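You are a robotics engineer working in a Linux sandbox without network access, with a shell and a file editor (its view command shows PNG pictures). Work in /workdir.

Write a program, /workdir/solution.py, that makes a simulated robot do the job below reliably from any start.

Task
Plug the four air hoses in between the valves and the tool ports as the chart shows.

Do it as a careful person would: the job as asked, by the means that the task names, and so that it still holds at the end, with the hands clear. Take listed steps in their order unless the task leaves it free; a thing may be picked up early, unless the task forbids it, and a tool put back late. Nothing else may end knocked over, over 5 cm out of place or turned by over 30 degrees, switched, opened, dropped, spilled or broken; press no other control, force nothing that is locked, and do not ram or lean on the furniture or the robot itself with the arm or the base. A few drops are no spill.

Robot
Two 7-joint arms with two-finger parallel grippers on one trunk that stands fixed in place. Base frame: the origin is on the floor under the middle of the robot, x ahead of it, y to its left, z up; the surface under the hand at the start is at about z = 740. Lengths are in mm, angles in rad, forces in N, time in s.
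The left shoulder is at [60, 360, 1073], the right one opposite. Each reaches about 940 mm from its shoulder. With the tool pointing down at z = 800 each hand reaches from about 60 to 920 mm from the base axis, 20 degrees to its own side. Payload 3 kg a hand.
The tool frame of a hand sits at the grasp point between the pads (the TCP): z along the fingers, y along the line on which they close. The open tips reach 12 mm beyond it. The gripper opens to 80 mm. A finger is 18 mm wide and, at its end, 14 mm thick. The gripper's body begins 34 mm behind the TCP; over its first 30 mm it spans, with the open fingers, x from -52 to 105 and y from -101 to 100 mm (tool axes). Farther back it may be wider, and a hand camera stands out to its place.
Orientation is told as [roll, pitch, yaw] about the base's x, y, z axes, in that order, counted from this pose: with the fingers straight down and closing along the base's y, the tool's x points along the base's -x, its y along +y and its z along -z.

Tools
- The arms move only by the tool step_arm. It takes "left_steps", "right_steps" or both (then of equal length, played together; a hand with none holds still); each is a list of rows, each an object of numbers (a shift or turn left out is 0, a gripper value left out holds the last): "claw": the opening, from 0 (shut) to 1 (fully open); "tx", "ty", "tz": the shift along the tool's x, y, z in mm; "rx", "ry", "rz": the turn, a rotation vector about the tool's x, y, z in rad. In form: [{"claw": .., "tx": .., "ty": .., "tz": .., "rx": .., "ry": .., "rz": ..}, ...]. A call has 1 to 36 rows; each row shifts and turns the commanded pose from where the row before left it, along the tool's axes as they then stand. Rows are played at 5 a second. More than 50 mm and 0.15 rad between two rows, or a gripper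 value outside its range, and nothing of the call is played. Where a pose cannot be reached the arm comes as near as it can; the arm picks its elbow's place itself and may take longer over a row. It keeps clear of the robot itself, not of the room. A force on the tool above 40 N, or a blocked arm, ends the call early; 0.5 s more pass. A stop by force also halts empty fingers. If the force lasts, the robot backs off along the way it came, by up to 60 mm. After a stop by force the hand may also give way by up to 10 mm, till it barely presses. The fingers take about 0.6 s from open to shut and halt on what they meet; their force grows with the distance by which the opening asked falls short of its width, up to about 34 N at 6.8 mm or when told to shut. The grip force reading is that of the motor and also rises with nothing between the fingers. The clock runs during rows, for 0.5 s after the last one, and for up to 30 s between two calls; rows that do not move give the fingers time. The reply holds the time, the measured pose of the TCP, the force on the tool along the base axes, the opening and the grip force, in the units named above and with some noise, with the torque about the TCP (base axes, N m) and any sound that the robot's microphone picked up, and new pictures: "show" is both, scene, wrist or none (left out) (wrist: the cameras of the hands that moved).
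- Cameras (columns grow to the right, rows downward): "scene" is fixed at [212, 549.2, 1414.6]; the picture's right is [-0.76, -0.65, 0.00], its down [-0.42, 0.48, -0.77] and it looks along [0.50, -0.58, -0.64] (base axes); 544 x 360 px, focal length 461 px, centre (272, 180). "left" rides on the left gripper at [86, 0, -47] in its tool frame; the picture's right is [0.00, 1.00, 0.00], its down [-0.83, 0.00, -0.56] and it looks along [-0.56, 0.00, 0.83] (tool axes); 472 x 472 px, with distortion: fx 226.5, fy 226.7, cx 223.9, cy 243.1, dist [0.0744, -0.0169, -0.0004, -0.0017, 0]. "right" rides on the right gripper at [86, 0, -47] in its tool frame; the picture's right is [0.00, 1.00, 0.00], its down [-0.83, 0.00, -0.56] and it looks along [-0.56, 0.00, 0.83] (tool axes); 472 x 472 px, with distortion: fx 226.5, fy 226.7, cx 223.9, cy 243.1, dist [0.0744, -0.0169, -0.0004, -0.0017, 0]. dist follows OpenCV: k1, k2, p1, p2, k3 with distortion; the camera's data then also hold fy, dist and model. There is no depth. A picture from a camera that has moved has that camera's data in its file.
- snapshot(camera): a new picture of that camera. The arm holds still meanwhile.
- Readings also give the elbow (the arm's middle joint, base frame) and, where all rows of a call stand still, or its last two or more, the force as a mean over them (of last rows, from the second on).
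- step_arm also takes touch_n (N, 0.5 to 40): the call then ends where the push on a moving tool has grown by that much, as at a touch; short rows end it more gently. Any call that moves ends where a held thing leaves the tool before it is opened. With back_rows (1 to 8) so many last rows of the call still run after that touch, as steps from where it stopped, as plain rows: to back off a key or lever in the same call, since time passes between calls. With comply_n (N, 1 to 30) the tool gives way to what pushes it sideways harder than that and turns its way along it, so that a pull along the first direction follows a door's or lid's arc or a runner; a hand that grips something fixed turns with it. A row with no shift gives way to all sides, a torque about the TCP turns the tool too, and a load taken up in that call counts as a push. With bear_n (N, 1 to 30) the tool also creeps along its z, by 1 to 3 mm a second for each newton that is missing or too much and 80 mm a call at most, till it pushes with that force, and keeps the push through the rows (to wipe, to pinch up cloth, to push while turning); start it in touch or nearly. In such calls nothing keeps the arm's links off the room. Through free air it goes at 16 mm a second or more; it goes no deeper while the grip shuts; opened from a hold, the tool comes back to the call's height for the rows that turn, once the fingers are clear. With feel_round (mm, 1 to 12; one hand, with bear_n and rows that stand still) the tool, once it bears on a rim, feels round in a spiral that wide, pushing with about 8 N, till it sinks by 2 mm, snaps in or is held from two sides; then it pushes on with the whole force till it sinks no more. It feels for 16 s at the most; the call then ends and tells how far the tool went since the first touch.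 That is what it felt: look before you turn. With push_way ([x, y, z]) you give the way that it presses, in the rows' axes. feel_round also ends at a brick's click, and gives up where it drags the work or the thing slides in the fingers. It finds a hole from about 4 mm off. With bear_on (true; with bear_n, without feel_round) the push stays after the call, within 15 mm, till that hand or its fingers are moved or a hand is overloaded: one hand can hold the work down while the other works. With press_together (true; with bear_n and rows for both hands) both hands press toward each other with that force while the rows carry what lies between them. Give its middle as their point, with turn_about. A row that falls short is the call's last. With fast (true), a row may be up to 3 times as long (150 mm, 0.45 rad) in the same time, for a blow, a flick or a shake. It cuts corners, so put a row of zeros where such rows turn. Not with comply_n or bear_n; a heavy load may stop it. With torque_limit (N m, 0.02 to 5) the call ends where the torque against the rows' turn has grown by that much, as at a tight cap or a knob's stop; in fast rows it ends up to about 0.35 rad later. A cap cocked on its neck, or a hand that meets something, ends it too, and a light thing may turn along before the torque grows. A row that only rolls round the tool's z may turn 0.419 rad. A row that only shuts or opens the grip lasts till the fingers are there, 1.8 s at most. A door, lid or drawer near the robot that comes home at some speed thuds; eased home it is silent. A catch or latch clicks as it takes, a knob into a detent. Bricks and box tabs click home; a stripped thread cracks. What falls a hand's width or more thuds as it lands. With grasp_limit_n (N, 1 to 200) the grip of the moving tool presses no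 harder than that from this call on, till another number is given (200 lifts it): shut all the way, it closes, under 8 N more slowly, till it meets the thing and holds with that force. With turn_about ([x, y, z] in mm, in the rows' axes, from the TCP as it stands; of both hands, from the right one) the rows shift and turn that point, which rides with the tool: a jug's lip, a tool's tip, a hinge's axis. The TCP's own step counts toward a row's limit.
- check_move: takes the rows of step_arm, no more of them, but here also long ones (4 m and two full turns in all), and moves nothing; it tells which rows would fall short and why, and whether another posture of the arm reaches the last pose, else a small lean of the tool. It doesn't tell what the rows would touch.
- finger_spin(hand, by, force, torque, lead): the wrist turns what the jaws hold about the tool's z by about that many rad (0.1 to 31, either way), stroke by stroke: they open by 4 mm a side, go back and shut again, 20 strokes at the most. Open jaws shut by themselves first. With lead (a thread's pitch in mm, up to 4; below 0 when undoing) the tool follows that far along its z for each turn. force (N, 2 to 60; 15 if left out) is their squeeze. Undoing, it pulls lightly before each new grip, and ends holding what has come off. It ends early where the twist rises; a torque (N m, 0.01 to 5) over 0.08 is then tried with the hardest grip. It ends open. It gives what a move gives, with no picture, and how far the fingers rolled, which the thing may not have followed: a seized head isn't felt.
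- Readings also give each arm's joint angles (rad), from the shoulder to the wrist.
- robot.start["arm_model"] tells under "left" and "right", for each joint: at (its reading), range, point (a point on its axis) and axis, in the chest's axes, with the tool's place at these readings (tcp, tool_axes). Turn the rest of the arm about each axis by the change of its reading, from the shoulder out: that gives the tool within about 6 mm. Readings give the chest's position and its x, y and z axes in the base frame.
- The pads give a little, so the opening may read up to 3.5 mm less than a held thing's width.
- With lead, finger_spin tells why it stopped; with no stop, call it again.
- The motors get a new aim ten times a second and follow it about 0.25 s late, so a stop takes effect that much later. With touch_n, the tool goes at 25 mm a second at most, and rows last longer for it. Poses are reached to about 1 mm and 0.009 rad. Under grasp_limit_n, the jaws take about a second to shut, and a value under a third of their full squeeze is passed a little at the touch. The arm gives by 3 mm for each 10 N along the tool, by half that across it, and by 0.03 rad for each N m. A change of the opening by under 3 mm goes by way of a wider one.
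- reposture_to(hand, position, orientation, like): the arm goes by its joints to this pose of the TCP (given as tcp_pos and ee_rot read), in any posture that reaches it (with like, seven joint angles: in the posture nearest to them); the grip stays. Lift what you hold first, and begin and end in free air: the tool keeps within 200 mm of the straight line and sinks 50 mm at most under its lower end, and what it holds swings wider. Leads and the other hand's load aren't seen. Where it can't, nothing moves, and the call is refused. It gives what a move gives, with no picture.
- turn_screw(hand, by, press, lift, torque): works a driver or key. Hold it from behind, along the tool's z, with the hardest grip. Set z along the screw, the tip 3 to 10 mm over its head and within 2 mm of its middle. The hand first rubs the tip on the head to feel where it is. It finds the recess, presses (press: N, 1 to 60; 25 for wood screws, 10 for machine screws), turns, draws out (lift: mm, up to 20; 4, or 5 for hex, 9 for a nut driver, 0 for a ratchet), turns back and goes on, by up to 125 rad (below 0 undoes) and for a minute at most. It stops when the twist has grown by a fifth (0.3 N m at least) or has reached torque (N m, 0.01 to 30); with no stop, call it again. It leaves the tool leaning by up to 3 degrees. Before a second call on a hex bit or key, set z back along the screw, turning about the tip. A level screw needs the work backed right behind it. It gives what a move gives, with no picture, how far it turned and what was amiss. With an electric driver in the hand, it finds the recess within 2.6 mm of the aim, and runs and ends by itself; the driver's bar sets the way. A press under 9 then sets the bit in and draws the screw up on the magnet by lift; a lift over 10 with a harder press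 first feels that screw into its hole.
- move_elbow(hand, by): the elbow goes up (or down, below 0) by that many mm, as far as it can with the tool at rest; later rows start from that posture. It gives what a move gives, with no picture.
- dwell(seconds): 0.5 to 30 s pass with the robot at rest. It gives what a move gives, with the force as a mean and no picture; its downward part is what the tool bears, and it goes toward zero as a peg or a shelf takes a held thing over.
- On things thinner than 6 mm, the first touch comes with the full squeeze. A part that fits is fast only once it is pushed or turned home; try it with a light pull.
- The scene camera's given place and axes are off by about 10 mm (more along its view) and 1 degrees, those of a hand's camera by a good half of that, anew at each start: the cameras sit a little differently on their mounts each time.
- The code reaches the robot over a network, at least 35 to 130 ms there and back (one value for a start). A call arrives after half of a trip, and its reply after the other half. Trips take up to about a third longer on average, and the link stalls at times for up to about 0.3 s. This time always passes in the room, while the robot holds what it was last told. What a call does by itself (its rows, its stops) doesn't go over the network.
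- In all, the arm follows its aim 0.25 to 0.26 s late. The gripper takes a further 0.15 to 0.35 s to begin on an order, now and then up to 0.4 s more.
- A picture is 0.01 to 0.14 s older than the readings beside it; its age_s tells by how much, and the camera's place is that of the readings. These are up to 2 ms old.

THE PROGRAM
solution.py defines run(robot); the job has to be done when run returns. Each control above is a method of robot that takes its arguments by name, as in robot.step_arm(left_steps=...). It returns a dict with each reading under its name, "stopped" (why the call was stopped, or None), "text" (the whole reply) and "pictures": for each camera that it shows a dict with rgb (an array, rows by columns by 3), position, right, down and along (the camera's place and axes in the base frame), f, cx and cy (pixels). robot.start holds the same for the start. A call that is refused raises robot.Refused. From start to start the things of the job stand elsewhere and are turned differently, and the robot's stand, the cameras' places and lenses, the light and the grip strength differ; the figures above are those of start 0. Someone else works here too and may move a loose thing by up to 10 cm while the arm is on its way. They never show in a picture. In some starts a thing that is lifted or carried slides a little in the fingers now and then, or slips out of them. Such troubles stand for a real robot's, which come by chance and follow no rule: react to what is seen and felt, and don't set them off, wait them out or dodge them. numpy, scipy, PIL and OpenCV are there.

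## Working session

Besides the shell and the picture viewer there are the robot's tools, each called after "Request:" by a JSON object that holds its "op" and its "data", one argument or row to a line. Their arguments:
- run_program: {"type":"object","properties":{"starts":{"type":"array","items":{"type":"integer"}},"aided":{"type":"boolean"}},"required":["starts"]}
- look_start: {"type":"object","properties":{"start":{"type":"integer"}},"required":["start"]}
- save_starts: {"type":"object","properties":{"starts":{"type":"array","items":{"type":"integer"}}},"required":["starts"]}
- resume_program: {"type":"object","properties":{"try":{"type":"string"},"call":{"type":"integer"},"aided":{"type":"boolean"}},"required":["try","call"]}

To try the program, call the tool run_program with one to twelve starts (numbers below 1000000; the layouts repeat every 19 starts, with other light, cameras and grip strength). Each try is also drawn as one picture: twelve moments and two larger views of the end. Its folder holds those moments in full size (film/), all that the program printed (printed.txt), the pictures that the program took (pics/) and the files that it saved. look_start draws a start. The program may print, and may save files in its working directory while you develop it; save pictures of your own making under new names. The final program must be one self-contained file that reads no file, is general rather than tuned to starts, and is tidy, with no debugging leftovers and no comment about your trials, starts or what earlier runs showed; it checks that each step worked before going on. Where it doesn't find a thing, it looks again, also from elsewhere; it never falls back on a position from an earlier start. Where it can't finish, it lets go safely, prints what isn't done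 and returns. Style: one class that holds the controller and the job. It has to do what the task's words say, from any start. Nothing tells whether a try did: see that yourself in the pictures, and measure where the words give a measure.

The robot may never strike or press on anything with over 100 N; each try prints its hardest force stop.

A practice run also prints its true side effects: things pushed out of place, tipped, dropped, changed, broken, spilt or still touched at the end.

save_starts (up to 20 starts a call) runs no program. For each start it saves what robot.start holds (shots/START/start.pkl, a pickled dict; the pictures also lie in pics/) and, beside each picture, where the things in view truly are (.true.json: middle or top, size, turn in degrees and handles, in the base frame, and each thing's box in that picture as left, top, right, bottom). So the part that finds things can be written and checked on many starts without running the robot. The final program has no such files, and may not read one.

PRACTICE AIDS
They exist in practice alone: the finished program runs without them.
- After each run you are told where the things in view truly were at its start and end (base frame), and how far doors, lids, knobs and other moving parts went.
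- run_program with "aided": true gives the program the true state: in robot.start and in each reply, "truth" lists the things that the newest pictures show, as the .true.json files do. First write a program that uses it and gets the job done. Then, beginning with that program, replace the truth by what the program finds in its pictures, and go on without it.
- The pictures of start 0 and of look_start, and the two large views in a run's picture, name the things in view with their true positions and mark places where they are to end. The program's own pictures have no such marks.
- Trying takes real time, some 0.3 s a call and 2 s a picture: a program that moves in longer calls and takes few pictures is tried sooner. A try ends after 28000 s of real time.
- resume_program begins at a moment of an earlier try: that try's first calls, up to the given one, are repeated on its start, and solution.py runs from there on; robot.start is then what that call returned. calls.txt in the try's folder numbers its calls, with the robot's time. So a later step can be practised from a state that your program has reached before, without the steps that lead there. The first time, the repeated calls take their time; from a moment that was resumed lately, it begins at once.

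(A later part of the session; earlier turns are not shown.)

```bash
cd /workdir && ls -la . src dev && wc -l src/* solution.py
```

```text
.:
total 108
drwxr-xr-x  9 agent agent  4096 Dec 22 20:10 .
drwxr-xr-x 22 root  root   4096 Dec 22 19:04 ..
drwxr-xr-x  2 agent agent  4096 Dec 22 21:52 dev
drwxr-xr-x  2 agent agent  4096 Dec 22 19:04 pics
drwxr-xr-x 24 agent agent  4096 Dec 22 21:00 runs
drwxr-xr-x 21 agent agent  4096 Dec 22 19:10 shots
-rw-r--r--  1 agent agent 67792 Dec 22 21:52 solution.py
drwxr-xr-x  2 agent agent  4096 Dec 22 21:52 src
drwxr-xr-x  3 agent agent  4096 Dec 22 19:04 start0
drwxr-xr-x  2 agent agent  4096 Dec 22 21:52 tmp

dev:
total 88
drwxr-xr-x 2 agent agent 4096 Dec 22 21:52 .
drwxr-xr-x 9 agent agent 4096 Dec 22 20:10 ..
-rw-r--r-- 1 agent agent 3326 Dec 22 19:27 base.py
-rw-r--r-- 1 agent agent  651 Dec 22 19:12 e1.py
-rw-r--r-- 1 agent agent  934 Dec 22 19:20 e2.py
-rw-r--r-- 1 agent agent  822 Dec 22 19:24 e3.py
-rw-r--r-- 1 agent agent 1231 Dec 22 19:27 e4.py
-rw-r--r-- 1 agent agent 1057 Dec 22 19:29 e5.py
-rw-r--r-- 1 agent agent  818 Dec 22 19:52 e6.py
-rw-r--r-- 1 agent agent  966 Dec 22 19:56 e7.py
-rw-r--r-- 1 agent agent  877 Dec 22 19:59 e8.py
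-rw-r--r-- 1 agent agent  933 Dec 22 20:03 e9.py
-rw-r--r-- 1 agent agent 2142 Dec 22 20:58 hook.py
-rw-r--r-- 1 agent agent 1923 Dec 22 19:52 ik.py
-rw-r--r-- 1 agent agent  537 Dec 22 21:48 lv.py
-rwxr-xr-x 1 agent agent  131 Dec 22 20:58 mk.sh
-rw-r--r-- 1 agent agent  722 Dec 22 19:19 mont.py
-rw-r--r-- 1 agent agent 1514 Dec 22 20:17 off.py
-rw-r--r-- 1 agent agent 3260 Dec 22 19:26 vis0.py
-rw-r--r-- 1 agent agent 4524 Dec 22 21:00 x1.py
-rw-r--r-- 1 agent agent 1675 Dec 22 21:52 x2.py

src:
total 88
drwxr-xr-x 2 agent agent  4096 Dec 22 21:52 .
drwxr-xr-x 9 agent agent  4096 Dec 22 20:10 ..
-rw-r--r-- 1 agent agent  4333 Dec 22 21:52 00_head.py
-rw-r--r-- 1 agent agent 10866 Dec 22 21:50 10_move.py
-rw-r--r-- 1 agent agent  3900 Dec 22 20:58 20_cam.py
-rw-r--r-- 1 agent agent 14196 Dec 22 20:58 30_survey.py
-rw-r--r-- 1 agent agent  8358 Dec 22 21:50 40_plug.py
-rw-r--r-- 1 agent agent  5447 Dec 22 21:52 50_hands.py
-rw-r--r-- 1 agent agent  4775 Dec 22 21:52 60_plan.py
-rw-r--r-- 1 agent agent 12100 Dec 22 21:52 70_job.py
   106 src/00_head.py
   195 src/10_move.py
    73 src/20_cam.py
   233 src/30_survey.py
   133 src/40_plug.py
    88 src/50_hands.py
    70 src/60_plan.py
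   207 src/70_job.py
  1171 solution.py
  2276 total
```

```bash
cd /workdir && cat src/00_head.py src/10_move.py src/20_cam.py
```

```text
"""Plugs four air hoses in between the valves and the tool ports as the chart shows."""
import itertools
from types import SimpleNamespace as Record

import cv2
import numpy as np
from scipy.optimize import least_squares, linear_sum_assignment
from scipy.spatial import cKDTree
from scipy.spatial.transform import Rotation

HANDS = ("left", "right")
SIDE = {"left": 1, "right": -1}
COLOURS = ("red", "yellow", "blue", "black")
UP = np.array([0.0, 0.0, 1.0])
TOOL_DOWN = np.diag([-1.0, 1.0, -1.0])
CAMERA_AT = np.array([86.0, 0.0, -47.0])
CAMERA_LOOK = np.array([-0.5624, 0.0, 0.8269])
TABLE_GUESS = 740.0

# The two manifolds, in mm. A block's frame sits on the table under the middle of its row of
# labels, x towards the sockets. "body" is the block's (x from, x to, half length), "fitting" the
# (x, half width, height) of the solenoid or nipple that goes with each socket.
BLOCKS = {
    "valve": Record(pitch=60.1, label=(28.3, 26.4), label_z=38.6, socket_x=46.7, body=(-21, 70, 133), fitting=(0, 18, 38.6)),
    "port": Record(pitch=76.2, label=(24.4, 66.5), label_z=24.3, socket_x=40.3, body=(-15, 76, 161), fitting=(86, 10, 22)),
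}
BLOCK_TOP = 24.0
SOCKET_TOP = 46.0

# A plug is told by the middle of its sleeve and the direction of its tip.
TIP = 37.5
# Its outline: (along, across, towards the eye, outward along, outward across, weight, kind).
# Kind 0 is an edge of the coloured part, kind 1 one of the bare metal.
OUTLINE = np.array([(s, side * t, u, ds, side * dt, weight, kind) for side in (-1, 1) for s, t, u, ds, dt, weight, kind in (
    *((s, 7.5, 0, 0, 1, 1.0, 0) for s in (-8, -4, 0, 4, 8)),
    (10.5, 2.0, 7.2, 1, 0, 1.0, 0), (10.5, 5.0, 5.6, 1, 0, 1.0, 0), (-10.5, 5.3, 5.3, -1, 0, 1.5, 0),
    *((s, 3.0, 0, 0, 1, 0.8, 0) for s in (-15, -20, -26)),
    *((s, 8.6, 0, 0, 1, 0.6, 1) for s in (13, 17, 21)),
    *((s, 3.5, 0, 0, 1, 0.6, 1) for s in (27, 31, 35)),
    (23.5, 6.0, 5.5, 1, 0, 0.8, 1), (TIP, 1.2, 3.0, 1, 0, 0.8, 1))])

GRIP_ANGLE = 48.0
OPENING = 36.0
TWIST = 0.4
# Where a tilted hand may lean over the blocks, 180 being towards the robot.
LEANS = {"left": np.arange(70.0, 201, 10), "right": np.arange(160.0, 291, 10)}

# The hand without its fingers, as boxes in the tool frame: middle, half size, turn about y.
HAND = (((0, 0, -42), (20, 101, 8), 0), ((0, 0, -78), (29, 101, 28), 0), ((-40, 0, -60), (12, 21, 22), 0),
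        ((88.5, 0, -59.5), (12, 15, 15), -39), ((52, 0, -77), (27, 5, 5), -25), ((0, 0, -180), (48, 48, 75), 0))


class Trouble(Exception):
    """A step did not work out."""


class HoseJob:
    def __init__(self, robot):
        self.robot = robot
        self.state = dict(robot.start)
        self.mount = {hand: np.zeros(6) for hand in HANDS}
        self.table = TABLE_GUESS
        self.blocks = {}
        self.seated = {}
        self.free_end = {}
        self.lying = {}
        self.side = {}
        self.chart = None
        self.random = np.random.default_rng(0)

    # ------------------------------------------------------------------ geometry

    @staticmethod
    def unit(v):
        v = np.asarray(v, float)
        return v / (np.linalg.norm(v, axis=-1, keepdims=True) + 1e-12)

    @staticmethod
    def heading(degrees):
        a = np.radians(degrees)
        return np.stack([np.cos(a), np.sin(a), np.zeros_like(a)], -1)

    @staticmethod
    def bearing(v):
        return np.degrees(np.arctan2(v[..., 1], v[..., 0])) % 360

    @staticmethod
    def wrap(degrees):
        return (degrees + 180) % 360 - 180

    def frame(self, direction, side, angle):
        """Tool axes that hold a plug at this angle to the fingers, with the camera on that side of it."""
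        side, a = self.unit(side - direction * (side @ direction)), np.radians(angle)
        x, z = direction * np.sin(a) + side * np.cos(a), direction * np.cos(a) - side * np.sin(a)
        return np.array([x, np.cross(z, x), z]).T

    def leaning(self, azimuth, tilt):
        """Tool axes with the camera towards the azimuth and the hand tilted that way."""
        return self.frame(-UP, self.heading(azimuth), tilt)

    @staticmethod
    def azimuth(axes):
        """Where the camera of a hand stands, 180 being towards the robot."""
        _, _, z, w = Rotation.from_matrix(axes @ TOOL_DOWN).as_quat(canonical=True)
        return 180 + np.degrees(2 * np.arctan2(z, w))

    # ------------------------------------------------------------------ what is in the way

    def ground(self, points, margin=0.0):
        """The height of the table, the blocks and the seated plugs, grown sideways by the margin."""
        height = np.zeros(points.shape[:-1])
        for name, pose in self.blocks.items():
            block, (c, s) = BLOCKS[name], (np.cos(pose[3]), np.sin(pose[3]))
            dx, dy = points[..., 0] - pose[0], points[..., 1] - pose[1]
            x, y = c * dx + s * dy, c * dy - s * dx
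            slot = np.clip(np.round(1.5 - y / block.pitch), 0, 3).astype(int)
            beside = abs(y - (1.5 - slot) * block.pitch) - margin
            tops = np.array([SOCKET_TOP + 34 * ((name, i) in self.seated) for i in range(4)])
            body = (x > block.body[0] - margin) & (x < block.body[1] + margin) & (abs(y) < block.body[2] + margin)
            fitting = (abs(x - block.fitting[0]) < block.fitting[1] + margin) & (beside < block.fitting[1])
            socket = np.hypot(x - block.socket_x, beside + margin) < 10.5 + margin
            height = np.max([height, BLOCK_TOP * body, block.fitting[2] * fitting, tops[slot] * socket], 0)
        return self.table + height

    def soft_things(self, held=None):
        """Points on the hoses: x, y, z, radius, and how bad it is to touch them."""
        things = [np.zeros((0, 5))] + [points for colour, points in self.lying.items() if colour != held]
        t = np.linspace(0, 1, 36)[:, None]
        for colour in COLOURS:
            ends = [(self.socket(*key) + 34 * UP, UP) for key, owner in self.seated.items() if owner == colour]
            if len(ends) == 1 and colour in self.free_end:
                plug = self.free_end[colour]
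                ends.append((plug.centre - 10 * plug.direction, -plug.direction))
            if ends:
                (a, out_a), (b, out_b) = ends[0], ends[-1]
                arch = ((1 - t) ** 3 * a + 3 * (1 - t) ** 2 * t * (a + 235 * out_a)
                        + 3 * (1 - t) * t * t * (b + 235 * out_b) + t ** 3 * b)
                arch = np.c_[arch, 3 + (60 if len(ends) == 2 and colour not in self.free_end else 100) * t * (1 - t), np.full(len(t), 0.05)]
                things.append(np.c_[arch[:5, :3], [(4.0, 0.1)] * 5] if colour == held else arch)
        return np.concatenate(things)

    @staticmethod
    def hand_boxes(width, load=()):
        fingers = [box for side in (-1, 1) for box in (((0, side * (width / 2 + 7), -1), (9, 7, 13), 0),
                                                       ((0, side * (width / 2 + 14), -25), (10, 11, 10), 0))]
        return [(np.array(middle, float), np.array(half, float), Rotation.from_euler("y", turn, degrees=True).as_matrix())
                for middle, half, turn in (*fingers, *HAND, *load)]

    def hand_points(self, boxes):
        """Points on the boxes, each with the room that it needs below it."""
        points = []
        for index, (middle, half, axes) in enumerate(boxes):
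            spacing = 24 if half.min() > 40 else 13 if half.max() > 30 else 8
            grid = np.stack(np.meshgrid(*(np.linspace(-h, h, int(2 * h / spacing) + 2) for h in half)), -1).reshape(-1, 3)
            skin = grid[np.isclose(abs(grid), half).any(1)]
            points.append(np.c_[middle + skin @ axes.T, np.full(len(skin), -1.0 if index in (0, 2) else 3.0)])
        return np.concatenate(points)

    def crowding(self, poses, width, margin=0.0, load=(), held=None):
        """For each pose of a hand how badly it runs into things; 0 where it is clear of all."""
        places, axes = np.array([p for p, _ in poses]), np.array([r for _, r in poses])
        boxes = self.hand_boxes(width, load)
        skin = self.hand_points(boxes)
        points = places[:, None] + skin[:, :3] @ axes.transpose(0, 2, 1)
        lack = skin[:, 3] + margin + self.ground(points, 2 + margin) - points[..., 2]
        cost = np.clip(lack, 0, 8).max(1) * 3
        soft = self.soft_things(held)
        soft = soft[(abs(soft[:, :3] - places.mean(0)) < np.ptp(places, axis=0) + 280).all(1)]
        local, gap = (soft[:, :3] - places[:, None]) @ axes, np.inf
        for middle, half, turn in boxes:
            gap = np.minimum(gap, np.linalg.norm(np.maximum(abs((local - middle) @ turn) - half, 0), axis=2))
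        return cost + np.clip(soft[:, 3] + margin - gap, 0, None) @ soft[:, 4]

    # ------------------------------------------------------------------ moving

    def pose(self, hand):
        return (np.array(self.state[hand + "_tcp_pos"], float),
                Rotation.from_euler("xyz", self.state[hand + "_ee_rot"]).as_matrix() @ TOOL_DOWN)

    @staticmethod
    def poses_along(way, step, turn):
        poses = [way[0]]
        for (p, axes), (goal, goal_axes) in zip(way, way[1:]):
            spin = Rotation.from_matrix(axes.T @ goal_axes).as_rotvec()
            count = int(max(np.linalg.norm(goal - p) / step, np.linalg.norm(spin) / turn)) + 1
            parts = np.arange(1, count + 1)[:, None] / count
            poses += zip(p + parts * (goal - p), axes @ Rotation.from_rotvec(parts * spin).as_matrix())
        return poses

    def rows(self, hand, way, step, turn):
        poses = self.poses_along([self.pose(hand), *way], step, turn)
        return [dict(zip(("tx", "ty", "tz", "rx", "ry", "rz"),
                         map(float, [*(goal - p) @ axes, *Rotation.from_matrix(axes.T @ goal_axes).as_rotvec()])))
                for (p, axes), (goal, goal_axes) in zip(poses, poses[1:])]

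    def play(self, hand, rows, **options):
        for first in range(0, len(rows), 36):
            reply = self.robot.step_arm(**{hand + "_steps": rows[first:first + 36]}, **options)
            self.state.update(reply)
            if reply["stopped"]:
                break
        return reply

    def reachable(self, hand, way):
        try:
            return "every row is in reach" in self.robot.check_move(**{hand + "_steps": self.rows(hand, way, 150, 0.5)})["text"]
        except self.robot.Refused:
            return False

    def miss(self, hand, pose):
        """How far the hand is from a pose, in mm; a degree counts as one."""
        p, axes = self.pose(hand)
        return np.linalg.norm(p - pose[0]) + np.degrees(Rotation.from_matrix(axes.T @ pose[1]).magnitude())

    def move(self, hand, way, step=40.0, turn=0.13, **options):
        reply = self.play(hand, self.rows(hand, way, step, turn), **options)
        if reply["stopped"] or self.miss(hand, way[-1]) > 15:
            raise Trouble(f"the {hand} hand did not get to its goal ({reply['stopped'] or 'out of reach'})")

    def creep(self, hand, goal, axes=None, touch=6.0, step=5.0):
        """Moves slowly to a pose; False if it touches something first."""
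        pose = (goal, self.pose(hand)[1] if axes is None else axes)
        for _ in range(2):
            if self.play(hand, self.rows(hand, [pose], step, 0.05), touch_n=touch)["stopped"]:
                return False
            if self.miss(hand, pose) < 1.2:
                break
        return self.miss(hand, pose) < 6

    def set_opening(self, hand, width):
        if width == 0 or abs(self.state[hand + "_width"] - width) > 2:
            self.play(hand, [{"claw": width / 80}] + [{}] * 2)
        return self.state[hand + "_width"]

    def route(self, hand, goal, onward=(), load=(), held=None, heights=(0, 70, 200), limit=6.0):
        """A clear way to the goal that the arm can follow, or None. It backs out, swings round and comes in."""
        start, width = self.pose(hand), self.state[hand + "_width"]
        halves = [Rotation.from_matrix(axes @ TOOL_DOWN).as_quat(canonical=True) for _, axes in (start, goal)]
        middle = ((start[0] + goal[0]) / 2, Rotation.from_quat(halves[0] + halves[1]).as_matrix() @ TOOL_DOWN)
        ways = []
        for outs, rise in itertools.product(itertools.product((0, 60, 130), repeat=3), heights):
            level = max(start[0][2], goal[0][2]) + rise if rise or load else 0
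            way = [start] + [(np.r_[(p + out * self.heading(self.azimuth(axes)))[:2], max(p[2], level)], axes)
                             for out, (p, axes) in zip(outs, (start, middle, goal))] + [goal]
            ways.append((sum(np.linalg.norm(b[0] - a[0]) for a, b in zip(way, way[1:])), way))
        floor = max(self.crowding([start, goal], width, 8.0, load, held))
        rated, checks = [], 0
        for length, way in sorted(ways, key=lambda item: item[0]):
            poses = self.poses_along(way, 25, 0.2)
            cost = max(self.crowding(poses, width, 0.0, load, held)) + 0.1 * max(
                0, max(self.crowding(poses, width, 8.0, load, held)) - floor)
            if cost < 0.2 and checks < 8:
                checks += 1
                if self.reachable(hand, [*way[1:], *onward]):
                    return way[1:]
            else:
                rated.append((cost + 0.004 * length, way))
        for cost, way in sorted(rated, key=lambda item: item[0])[:6]:
            if cost < limit and self.reachable(hand, [*way[1:], *onward]):
                return way[1:]
        return None

    def rest(self, hand):
        pose = (np.array([290.0, SIDE[hand] * 580.0, self.table + 230]), TOOL_DOWN)
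        if self.miss(hand, pose) < 10:
            return
        way = self.route(hand, pose, limit=40.0)
        if way:
            self.move(hand, way)
        try:
            self.state.update(self.robot.reposture_to(hand=hand, position=pose[0].tolist(), orientation=[0.0, 0.0, 0.0],
                                                      like=list(self.robot.start[hand + "_joint angles"])))
        except self.robot.Refused:
            pass

    def use(self, hand):
        """Gets the other hand out of the way."""
        self.rest(HANDS[hand == "left"])

    def snap(self, hand):
        self.play(hand, [{}] * 2)
        reply = self.robot.snapshot(camera=hand)
        self.state.update(reply)
        return self.make_view(hand, reply["pictures"][hand])

    def look(self, hand, target, stances, count, dip=0.0):
        """Views of the target from the first stances (azimuth, tilt, distance) that the hand can take.

        With dip the target lies that many degrees off the camera's axis, away from the fingers."""
        self.use(hand)
        views, sight = [], Rotation.from_euler("y", dip, degrees=True).apply(CAMERA_LOOK)
        for azimuth, tilt, distance in stances:
            axes = self.leaning(azimuth, tilt)
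            pose = (target - axes @ (CAMERA_AT + distance * sight), axes)
            if len(views) < count and abs(azimuth - 180) < 125 and self.crowding([pose], self.state[hand + "_width"], 12.0)[0] < 0.3:
                way = self.route(hand, pose)
                if way:
                    self.move(hand, way)
                    views.append(self.snap(hand))
        return views

    # ------------------------------------------------------------------ cameras

    def make_view(self, camera, picture):
        u, _, vt = np.linalg.svd(np.array([picture["right"], picture["down"], picture["along"]]).T)
        lens = np.array([[picture["f"], 0, picture["cx"]],
                         [0, picture.get("fy", picture["f"]), picture["cy"]], [0, 0, 1]], float)
        view = Record(camera=camera, rgb=np.asarray(picture["rgb"]), lens=lens, maps={},
                      dist=np.array(picture.get("dist", np.zeros(5)), float),
                      given=(np.array(picture["position"], float), u @ vt))
        if camera in HANDS:
            view.tool, view.width = self.pose(camera), self.state[camera + "_width"]
        return self.remount(view, self.mount.get(camera, np.zeros(6)))

    @staticmethod
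    def remount(view, mount):
        p, axes = view.given
        view.p, view.axes = p + axes @ mount[:3], axes @ Rotation.from_rotvec(mount[3:]).as_matrix()
        return view

    @staticmethod
    def project(view, points):
        """Pixels of points; those behind the camera land outside the picture."""
        q = (np.asarray(points) - view.p) @ view.axes
        depth = np.maximum(q[..., 2], 1e-3)
        x, y = np.clip(q[..., 0] / depth, -1.8, 1.8), np.clip(q[..., 1] / depth, -1.8, 1.8)
        k1, k2, p1, p2, k3 = view.dist
        r = x * x + y * y
        bounded = np.minimum(r, 2.4)
        f = 1 + bounded * (k1 + bounded * (k2 + bounded * k3))
        return np.stack([(x * f + 2 * p1 * x * y + p2 * (r + 2 * x * x)) * view.lens[0, 0] + view.lens[0, 2],
                         (y * f + p1 * (r + 2 * y * y) + 2 * p2 * x * y) * view.lens[1, 1] + view.lens[1, 2]], -1)

    @staticmethod
    def undistort(view, pixels):
        return cv2.undistortPoints(np.asarray(pixels, float).reshape(-1, 1, 2), view.lens, view.dist)[:, 0]

    def rays(self, view, pixels):
        flat = self.undistort(view, pixels)
        return self.unit(np.c_[flat, np.ones(len(flat))] @ view.axes.T)

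    def on_plane(self, view, pixels, z):
        d = self.rays(view, pixels)
        return view.p + d * ((z - view.p[2]) / np.minimum(d[:, 2], -1e-3))[:, None]

    @staticmethod
    def sample(image, pixels, outside=0.0):
        flat = np.asarray(pixels, np.float32).reshape(-1, 2)
        count = len(flat)
        grid = np.pad(flat, ((0, -count % 256), (0, 0))).reshape(-1, 256, 2)
        values = cv2.remap(image, grid, None, cv2.INTER_LINEAR, borderValue=[outside] * 4)
        return values.reshape(-1, *image.shape[2:])[:count].reshape(np.shape(pixels)[:-1] + image.shape[2:])

    def colour_map(self, view, name):
        """How much each pixel looks like the named colour, from 0 to 1."""
        if name not in view.maps:
            rgb = view.rgb.astype(np.float32)
            top = rgb.max(2)
            greyish = (rgb.min(2) > 0.6 * top) & (top >= np.percentile(top, 60))
            white = np.median(rgb[greyish], 0) if greyish.any() else np.full(3, 150.0, np.float32)
            r, g, b = np.moveaxis(rgb / white, 2, 0)
            top = np.maximum(np.maximum(r, g), b)
            ramp = lambda value, low, high: np.clip((value - low) / (high - low), 0, 1).astype(np.float32)
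            view.maps.update(
                grey=(r + g + b) / 3,
                white=np.minimum(np.minimum(r, g), b),
                red=ramp((r - np.maximum(g, b)) / (r + 0.08), 0.12, 0.5),
                yellow=ramp((np.minimum(r, 1.25 * g) - b) / (r + 0.08), 0.15, 0.65) * ramp(r / (g + 0.01), 0.85, 1.0)
                * ramp(g / (r + 0.01), 0.5, 0.65),
                blue=ramp((b - np.maximum(r, g)) / (b + 0.08), 0.08, 0.33),
                green=ramp((g - np.maximum(r, b)) / (g + 0.08), 0.08, 0.24),
                black=ramp(top, 0.55, 0.2) * ramp((top - np.minimum(np.minimum(r, g), b)) / (top + 0.15), 0.4, 0.2))
        return view.maps[name]
```

```bash
cd /workdir && cat src/30_survey.py src/40_plug.py
```

```text
    # ------------------------------------------------------------------ the blocks and the chart

    def on_block(self, name, points, pose=None):
        pose = self.blocks[name] if pose is None else pose
        return Rotation.from_rotvec([0, 0, pose[3]]).apply(np.reshape(points, (-1, 3))).reshape(np.shape(points)) + pose[:3]

    @staticmethod
    def label_corners(name):
        block = BLOCKS[name]
        return np.array([[[sx * block.label[0] / 2, (1.5 - i) * block.pitch + sy * block.label[1] / 2, block.label_z]
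                          for sx, sy in ((1, 1), (1, -1), (-1, -1), (-1, 1))] for i in range(4)])

    def socket(self, name, index):
        block = BLOCKS[name]
        return self.on_block(name, [block.socket_x, (1.5 - index) * block.pitch, SOCKET_TOP])

    def green_block(self, view):
        """The middle of the green block as this view shows it, or None."""
        mask = cv2.morphologyEx((self.colour_map(view, "green") > 0.5).astype(np.uint8), cv2.MORPH_CLOSE, np.ones((7, 7)))
        for outline in sorted(cv2.findContours(mask, cv2.RETR_EXTERNAL, cv2.CHAIN_APPROX_NONE)[0], key=len, reverse=True)[:4]:
            points = self.on_plane(view, outline[:, 0], self.table + BLOCK_TOP)
            middle, size, _ = cv2.minAreaRect(points[:, :2].astype(np.float32))
            if 200 < max(size) < 420 and 50 < min(size) < 170 and np.hypot(*middle) < 1100:
                return np.array([*middle, self.table + BLOCK_TOP])
        return None

    def match_block(self, view, name, around):
        """The rough pose of a block, from its row of labels in a view from above."""
        block, step = BLOCKS[name], 2.0
        x, y = np.meshgrid(np.arange(-18, 19, step), np.arange(-160, 161, step), indexing="ij")
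        beside = np.min([abs(y - (1.5 - i) * block.pitch) for i in range(4)], 0)
        outside = np.maximum(abs(x) - block.label[0] / 2, beside - block.label[1] / 2)
        template = np.where(outside < 0, 0.8, 0.15 if name == "port" else np.where(outside < 5, 0.0, 0.7)).astype(np.float32)
        u, v = np.meshgrid(np.arange(-230, 231, step), np.arange(-330, 331, step), indexing="ij")
        grid = np.stack([u, v, np.full_like(u, block.label_z)], -1)
        best = (0.0, None)
        for yaw in np.radians(np.arange(-50, 51, 2.0)):
            frame = np.array([around[0], around[1], self.table, yaw])
            flat = self.sample(self.colour_map(view, "white"), self.project(view, self.on_block(name, grid, frame)), 0.7)
            _, score, _, (col, row) = cv2.minMaxLoc(cv2.matchTemplate(flat, template, cv2.TM_CCOEFF_NORMED))
            if score > best[0]:
                best = (score, np.r_[self.on_block(name, [u[row, col] + 18, v[row, col] + 160, 0], frame), yaw])
        return best

    def white_quads(self, view):
        """The corners of all light four-sided patches, to a fraction of a pixel."""
        light, found = self.colour_map(view, "white"), []
        for level in np.arange(0.35, 1.4, 0.1):
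            for outline in cv2.findContours((light > level).astype(np.uint8), cv2.RETR_CCOMP, cv2.CHAIN_APPROX_NONE)[0]:
                area = -cv2.contourArea(outline, True)
                if not 250 < area < 12000:
                    continue
                hull = cv2.convexHull(outline)
                quad = cv2.approxPolyDP(hull, 0.025 * cv2.arcLength(hull, True), True)[:, 0].astype(np.float32)
                if (len(quad) == 4 and min(area, cv2.contourArea(quad)) > 0.9 * cv2.contourArea(hull)
                        and quad.min() > 4 and quad.max() < len(light) - 5
                        and all(np.linalg.norm(quad.mean(0) - other.mean(0)) > 6 for other in found)):
                    found.append(quad)
        return [self.sharpen_quad(view, self.sharpen_quad(view, quad)) for quad in found]

    def sharpen_quad(self, view, quad):
        lines, across = [], np.arange(-2.5, 2.51, 0.25)
        for a, b in zip(quad, np.roll(quad, -1, 0)):
            normal = self.unit([b[1] - a[1], a[0] - b[0]])
            normal *= np.sign(normal @ (a - quad.mean(0)))
            along = a + np.linspace(0.15, 0.85, 12)[:, None] * (b - a)
            values = self.sample(self.colour_map(view, "white"), along[:, None] + across[:, None] * normal)
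            fall = np.maximum(values[:, :-1] - values[:, 1:], 0) ** 2 + 1e-12
            edge = self.undistort(view, along + (fall @ (across[:-1] + 0.125) / fall.sum(1))[:, None] * normal)
            normal = np.linalg.svd(edge - edge.mean(0))[2][1]
            lines.append([*normal, -normal @ edge.mean(0)])
        corners = np.cross(np.roll(lines, 1, 0), lines)
        return self.project(view, view.p + corners / corners[:, 2:] @ view.axes.T)

    def adjust(self, views):
        """Fits the mounts of the hand cameras and the poses of the blocks to the corners of the labels."""
        quads = [self.white_quads(view) for view in views]

        def apply(x):
            self.mount = {"left": x[:6], "right": x[6:12]}
            self.blocks = {"valve": x[[12, 13, 14, 15]], "port": x[[16, 17, 14, 18]]}
            for view in views:
                self.remount(view, self.mount[view.camera])
            return np.concatenate([self.on_block(name, self.label_corners(name)) for name in BLOCKS])

        def errors(x):
            labels = apply(x)
            return np.concatenate([(self.project(view, labels[index]) - quad).ravel() for view, index, quad in pairs]
                                  + [0.3 * x[:12] / np.tile([6, 6, 6, 0.01, 0.01, 0.01], 2)])

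        x = np.r_[self.mount["left"], self.mount["right"], self.blocks["valve"], self.blocks["port"][[0, 1, 3]]]
        for reach in (24.0, 8.0, 2.5):
            labels, pairs = apply(x), []
            for view, found in zip(views, quads):
                for (index, label), quad in itertools.product(enumerate(labels), found):
                    seen = self.on_plane(view, quad, label[0, 2])
                    shift = seen.mean(0) - label.mean(0)
                    gaps = np.linalg.norm(label[:, None] + shift - seen, axis=2)
                    if np.linalg.norm(shift) < reach and gaps.min(1).max() < 1.5 + reach / 5:
                        pairs.append((view, index, quad[gaps.argmin(1)]))
            counts = [sum(view.camera == hand and index // 4 == block for view, index, _ in pairs)
                      for hand in HANDS for block in (0, 1)]
            if min(counts) < 4:
                return False
            fit = least_squares(errors, x, loss="soft_l1", f_scale=0.4, x_scale="jac")
            x = fit.x
        apply(x)
        self.table = x[14]
        return np.median(abs(fit.fun)) < 0.6

    def label_pictures(self, views, name):
        """For each label of a block its upright picture, from the view that shows it largest."""
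        pictures = []
        for corners in self.on_block(name, self.label_corners(name)):
            down, right = np.meshgrid(np.linspace(0.06, 0.94, 36), np.linspace(0.03, 0.97, 96 if name == "port" else 36), indexing="ij")
            grid = corners[0] + right[..., None] * (corners[1] - corners[0]) + down[..., None] * (corners[3] - corners[0])
            layers = [self.sample(self.colour_map(view, "grey"), self.project(view, grid)) for view in views]
            pictures.append(np.median([(layer - layer.mean()) / (layer.std() + 1e-6) for layer in layers], 0).astype(np.float32))
        return pictures

    def chart_bars(self, view, colour):
        """The two ends, in reading order, of each straight level bar of that colour."""
        reading, bars = np.cross(view.axes[:, 2], UP), []
        count, parts = cv2.connectedComponents((self.colour_map(view, colour) > 0.4).astype(np.uint8))
        for part in np.flatnonzero(np.bincount(parts.ravel())[1:] > 80) + 1:
            points = self.undistort(view, np.argwhere(parts == part)[:, ::-1])
            axes = np.linalg.svd(points - points.mean(0), full_matrices=False)[2]
            along, across = axes @ (points - points.mean(0)).T
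            if along.std() > 10 * across.std():
                ends = points.mean(0) + np.percentile(along, [0.5, 99.5])[:, None] * axes[0]
                bars.append(ends[np.argsort(ends @ (reading @ view.axes)[:2])])
        return bars

    def chart_cells(self, view):
        """For each colour the upright pictures of the number and the word at the ends of its bar."""
        def cell(transform, left, right, row, half, width):
            grid = np.stack(np.meshgrid(np.linspace(left, right, width), np.linspace(row - half, row + half, 40)), -1)
            flat = cv2.perspectiveTransform(grid, transform)
            return self.project(view, view.p + np.dstack([flat, np.ones(flat.shape[:2])]) @ view.axes.T)

        best = (0.5, None, None)
        for bars in itertools.product(*(self.chart_bars(view, colour) for colour in COLOURS[:3])):
            order = np.argsort([-bar.mean(0) @ view.axes[2, :2] for bar in bars])
            ends = np.concatenate([bars[i] for i in order])
            for black in range(4):
                rows = [row for row in range(4) if row != black]
                model = np.array([[end, row] for row in rows for end in (0.0, 1.0)])
                transform = cv2.findHomography(model, ends)[0]
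                if transform is None:
                    continue
                misfit = abs(cv2.perspectiveTransform(model[None], transform)[0] - ends).max() * view.lens[0, 0]
                dark = self.sample(self.colour_map(view, "grey"), cell(transform, 0.05, 0.95, black, 0.2, 40), 1.0)
                score = 1 - np.percentile(dark.min(0), 90) / np.percentile(dark, 90) - 0.05 * misfit
                if score > best[0]:
                    best = (score, transform, dict(zip([COLOURS[i] for i in order] + ["black"], rows + [black])))
        _, transform, rows = best
        if transform is None:
            return None
        grey = self.colour_map(view, "grey")
        return {"valve": [self.sample(grey, cell(transform, -0.28, -0.04, rows[colour], 0.38, 40)) for colour in COLOURS],
                "port": [self.sample(grey, cell(transform, 0.98, 1.76, rows[colour], 0.45, 110)) for colour in COLOURS]}

    @staticmethod
    def digit_likeness(label, cell):
        """How well two digits match once both are scaled to the same box."""
        shapes = []
        for picture in (label, cell):
            ink = picture < (np.percentile(picture, 3) + np.percentile(picture, 75)) / 2
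            count, _, boxes, middles = cv2.connectedComponentsWithStats(ink.astype(np.uint8))
            if count < 2:
                return 0.0
            off_centre = np.linalg.norm(middles[1:] - np.array(picture.shape[::-1]) / 2, axis=1)
            x, y, width, height, _ = boxes[1 + np.argmax(boxes[1:, 4] / (3 + off_centre))]
            shapes.append(cv2.GaussianBlur(cv2.resize(picture[y:y + height, x:x + width], (16, 24)), (0, 0), 1.2).ravel())
        return np.corrcoef(shapes)[0, 1]

    @staticmethod
    def word_likeness(label, cell):
        """How well the word on a label matches that in a cell of the chart, whatever its size."""
        return max(cv2.matchTemplate(cell, cv2.resize(label[5:-5, 3:-3], (width, height), interpolation=cv2.INTER_AREA),
                                     cv2.TM_CCOEFF_NORMED).max() for width in range(70, 104, 2) for height in range(18, 34, 2))

    def read_chart(self, view, labels):
        """For each colour its valve and its port, or None if this view leaves doubt."""
        cells = self.chart_cells(view)
        if cells is None:
            return None
        chart = {colour: {} for colour in COLOURS}
        for name, likeness in (("valve", self.digit_likeness), ("port", self.word_likeness)):
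            scores = np.array([[likeness(label, cell) for label in labels[name]] for cell in cells[name]])
            ranking = sorted((scores[range(4), choice].sum(), choice) for choice in itertools.permutations(range(4)))
            if ranking[-1][0] < 2.2 or ranking[-1][0] - ranking[-2][0] < 0.2:
                return None
            for colour, index in zip(COLOURS, ranking[-1][1]):
                chart[colour][name] = index
        return chart

    def find_green_block(self):
        for camera, picture in self.robot.start["pictures"].items():
            middle = self.green_block(self.make_view(camera, picture))
            if middle is not None:
                return middle
        for hand, y in itertools.product(HANDS, (50, 300)):
            for view in self.look(hand, np.array([730.0, SIDE[hand] * y, self.table]), [(180, -10, 380)], 1):
                middle = self.green_block(view)
                if middle is not None:
                    return middle
        raise Trouble("the tool ports were not found")

    def survey(self):
        """Finds the blocks and the true places of the hand cameras, and reads the chart."""
        target, views = self.find_green_block() + [-40, 0, 6], []
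        for further in (0, 35, -25):
            for hand in HANDS:
                turn = SIDE[hand] * (1 + further / 150)
                views += self.look(hand, target, [(180, -5, 300 + further), (180 + 35 * turn, 0, 280 + further),
                                                  (180 - 65 * turn, 0, 270 + further), (180, 25, 270 + further)], 4)
            for name in BLOCKS:
                self.blocks[name] = max((self.match_block(view, name, target) for view in views[::4]), key=lambda fit: fit[0])[1]
            if self.adjust(views):
                break
            self.blocks = {}
        else:
            raise Trouble("the blocks were not found")
        labels = {name: self.label_pictures(views, name) for name in BLOCKS}
        for hand, y, turn, distance in (("right", 0, 0, 430), ("left", 120, 0, 400), ("right", -120, 0, 400),
                                        ("left", 300, -15, 430), ("right", -300, 15, 430), ("left", 0, -25, 340)):
            for view in self.look(hand, self.on_block("port", [300, y, 130]), [(180 + turn, 35, distance)], 1):
                self.chart = self.read_chart(view, labels)
                if self.chart:
                    return
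        raise Trouble("the chart could not be read")

    # ------------------------------------------------------------------ finding plugs

    def open_sight(self, view):
        """1 where the view is not taken up by the hand's own fingers."""
        if "open" not in view.maps:
            mask, (p, axes) = np.ones(view.rgb.shape[:2], np.float32), view.tool
            for side in (-1, 1):
                corners = [(x, side * (view.width / 2 + y), z) for x in (-11, 11)
                           for y, z in ((-3, 14), (16, 14), (-3, -14), (2, -40), (28, -40))]
                cv2.fillConvexPoly(mask, cv2.convexHull(self.project(view, p + np.array(corners) @ axes.T).astype(np.int32)), 0)
            view.maps["open"] = mask
        return view.maps["open"]

    def outline_fit(self, view, colour, centres, directions, gap):
        """For each plug pose the contrast across each edge of its outline, and whether the edge is in sight."""
        s, t, u, ds, dt, _, kind = OUTLINE.T
        sight = self.unit(centres - view.p)
        across = self.unit(np.cross(directions, sight))
        towards = np.cross(directions, across)
        slope = (directions * sight).sum(1)[:, None]
        rim = np.where(s == 10.5, u, u * ds * np.sign(slope))
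        edges = centres[:, None] + s[:, None] * directions[:, None] + t[:, None] * across[:, None] + rim[..., None] * towards[:, None]
        reach = np.maximum(gap, 0.9 * np.linalg.norm(centres - view.p, axis=1) / view.lens[0, 0])[:, None, None]
        outward = reach * (ds[:, None] * np.cross(sight, across)[:, None] + dt[:, None] * across[:, None])
        inner, outer = self.project(view, edges - outward), self.project(view, edges + outward)
        tint, grey = self.colour_map(view, colour), self.colour_map(view, "grey")
        tint_in, grey_in, grey_out = self.sample(tint, inner), self.sample(grey, inner), self.sample(grey, outer)
        metal = np.tanh(4 * abs(grey_in - grey_out) / (grey_in + grey_out + 0.2)) * (1 - 0.8 * tint_in)
        return np.where(kind == 0, tint_in - self.sample(tint, outer), metal), self.sample(self.open_sight(view), outer)

    def plug_score(self, views, colour, centres, directions, gap):
        total = weight = 0.0
        for view in views:
            contrast, in_sight = self.outline_fit(view, colour, centres, directions, gap)
            total, weight = total + (contrast * in_sight) @ OUTLINE[:, 5], weight + in_sight @ OUTLINE[:, 5]
        return total / np.maximum(weight, OUTLINE[:, 5].sum() * max(1.0, 0.7 * len(views)))

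    def climb(self, score, start, spread, rounds=9):
        """The best parameters near start, by the cross-entropy method. score also takes the edge gap."""
        mean, cover = np.array(start, float), np.diag(np.square(spread))
        for gap in np.geomspace(2.2, 0.4, rounds):
            trials = self.random.multivariate_normal(mean, cover, 300)
            best = trials[np.argsort(-score(trials, gap))[:30]]
            mean, cover = best.mean(0), 0.9 * np.cov(best.T) + 0.25 * cover
        return mean

    def refine_plug(self, views, colour, centre, direction, lying=False):
        def score(x, gap):
            directions = self.unit(x[:, 3:])
            doubt = 1e-5 * np.square(x[:, :3] - centre).sum(1)
            if lying:
                doubt += 0.002 * np.abs(x[:, 2] - self.table - 8) + 0.15 * np.abs(directions[:, 2])
            return self.plug_score(views, colour, x[:, :3], directions, gap) - doubt

        x = self.climb(score, np.r_[centre, direction], [2.0] * 3 + [0.13] * 3)
        plug = Record(colour=colour, centre=x[:3], direction=self.unit(x[3:]), views=views, lying=lying)
        plug.score = self.certainty(views, plug)
        return plug

    def certainty(self, views, plug):
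        """Like plug_score, but low where the sleeve's width or one of its ends does not show."""
        fits = [self.outline_fit(view, plug.colour, plug.centre[None], plug.direction[None], 1.5) for view in views]
        contrast, in_sight = np.concatenate([fit[0] for fit in fits]), np.concatenate([fit[1] for fit in fits])
        s = OUTLINE[:, 0]
        weakest = min((contrast * in_sight)[:, part].sum() / max(in_sight[:, part].sum(), 1.0)
                      for part in (abs(s) < 9, s == 10.5, s < -9))
        overall = self.plug_score(views, plug.colour, plug.centre[None], plug.direction[None], 1.5)[0]
        return 0.6 * overall + 0.4 * min(overall, weakest)

    def find_plugs(self, views, colour, low, high, lying=False):
        """The plugs of a colour whose sleeves lie in the box from low to high, best first."""
        points = np.stack(np.meshgrid(*(np.arange(a, b, 3.5) for a, b in zip(low, high))), -1).reshape(-1, 3)
        for patch, keep in (([(0, 0)], 20000), ([(0, 0), (4, 2), (-4, -2), (2, -4), (-2, 4)], 1500)):
            votes = 0.0
            for view in views:
                pixels = self.project(view, points[:, None] + np.array(patch) @ view.axes[:, :2].T)
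                in_sight = self.sample(self.open_sight(view), pixels)
                votes = votes + (self.sample(self.colour_map(view, colour), pixels) * in_sight + 0.35 * (1 - in_sight)).mean(1)
            best = np.argsort(-votes)[:keep]
            points = points[best[votes[best] > 0.5 * len(views)]]
            if not len(points):
                return []
        slopes = (0,) if lying else (-85, -65, -45, -22, 0, 25)
        directions = np.array([self.heading(a) * np.cos(e) + UP * np.sin(e) for e in np.radians(slopes)
                               for a in np.arange(0, 360, 360 / round(1 + 17 * np.cos(e)))])
        scores = np.array([self.plug_score(views, colour, points, np.tile(d, (len(points), 1)), 2.5) for d in directions])
        plugs, top = [], scores.max(0)
        for _ in range(5):
            i = top.argmax()
            if top[i] < 0.2:
                break
            top[np.linalg.norm(points - points[i], axis=1) < 14] = 0
            plugs.append(self.refine_plug(views, colour, points[i], directions[scores[:, i].argmax()], lying))
        plugs.sort(key=lambda plug: -plug.score)
        return [plug for i, plug in enumerate(plugs)
                if all(np.linalg.norm(plug.centre - better.centre) > 13 for better in plugs[:i])]

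    def held_plug(self, hand, grip):
        """How the plug sits in the fingers now, given how it last did."""
        view, (p, axes) = self.snap(hand), self.pose(hand)

        def place(x):
            return x[:, :3], self.unit(np.c_[np.sin(x[:, 3]), x[:, 4], np.cos(x[:, 3])])

        def score(x, gap):
            centres, directions = place(x)
            return (self.plug_score([view], grip.colour, p + centres @ axes.T, directions @ axes.T, gap)
                    - 0.002 * x[:, 1] ** 2 - 10 * x[:, 4] ** 2)

        x = self.climb(score, np.r_[grip.centre, np.radians(grip.angle), 0], [3, 0.5, 3, 0.15, 0.015], 14)
        (centre,), (direction,) = place(x[None])
        return Record(colour=grip.colour, centre=centre, direction=direction, angle=np.degrees(x[3]), score=score(x[None], 1.0)[0])

    def covers(self, view, upper, lower):
        """At how many pixels the upper hose interrupts the lower one."""
        pixels = np.argwhere(self.colour_map(view, upper) * self.open_sight(view) > 0.7)[:, ::-1].astype(float)
        if len(pixels):
            pixels = pixels[self.ground(self.on_plane(view, pixels, self.table + 6), 10) < self.table + 1]
        if not len(pixels):
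            return 0
        offsets = self.heading(np.arange(0.0, 180, 7.5))[:, None, :2] * np.array([-15, -11, -7, 7, 11, 15])[:, None]
        both_sides = self.sample(self.colour_map(view, lower) * self.open_sight(view), pixels[:, None, None] + offsets)
        return int((np.sort(both_sides, 2)[..., 0].max(1) > 0.45).sum())

    def hose_points(self, views, colour):
        """Points of a hose that lies on the table, as soft_things gives them."""
        first = views[0]
        pixels = np.argwhere(self.colour_map(first, colour) * self.open_sight(first) > 0.6)[:, ::-1]
        points = self.on_plane(first, pixels, self.table + 6) if len(pixels) else np.zeros((0, 3))
        points = points[np.unique(np.round(points / 5), axis=0, return_index=True)[1]]
        points = points[(self.ground(points, 8) < self.table + 1) & (np.linalg.norm(points - first.p, axis=1) < 500)]
        return np.c_[points, np.tile([4.0, 0.15], (len(points), 1))]
```

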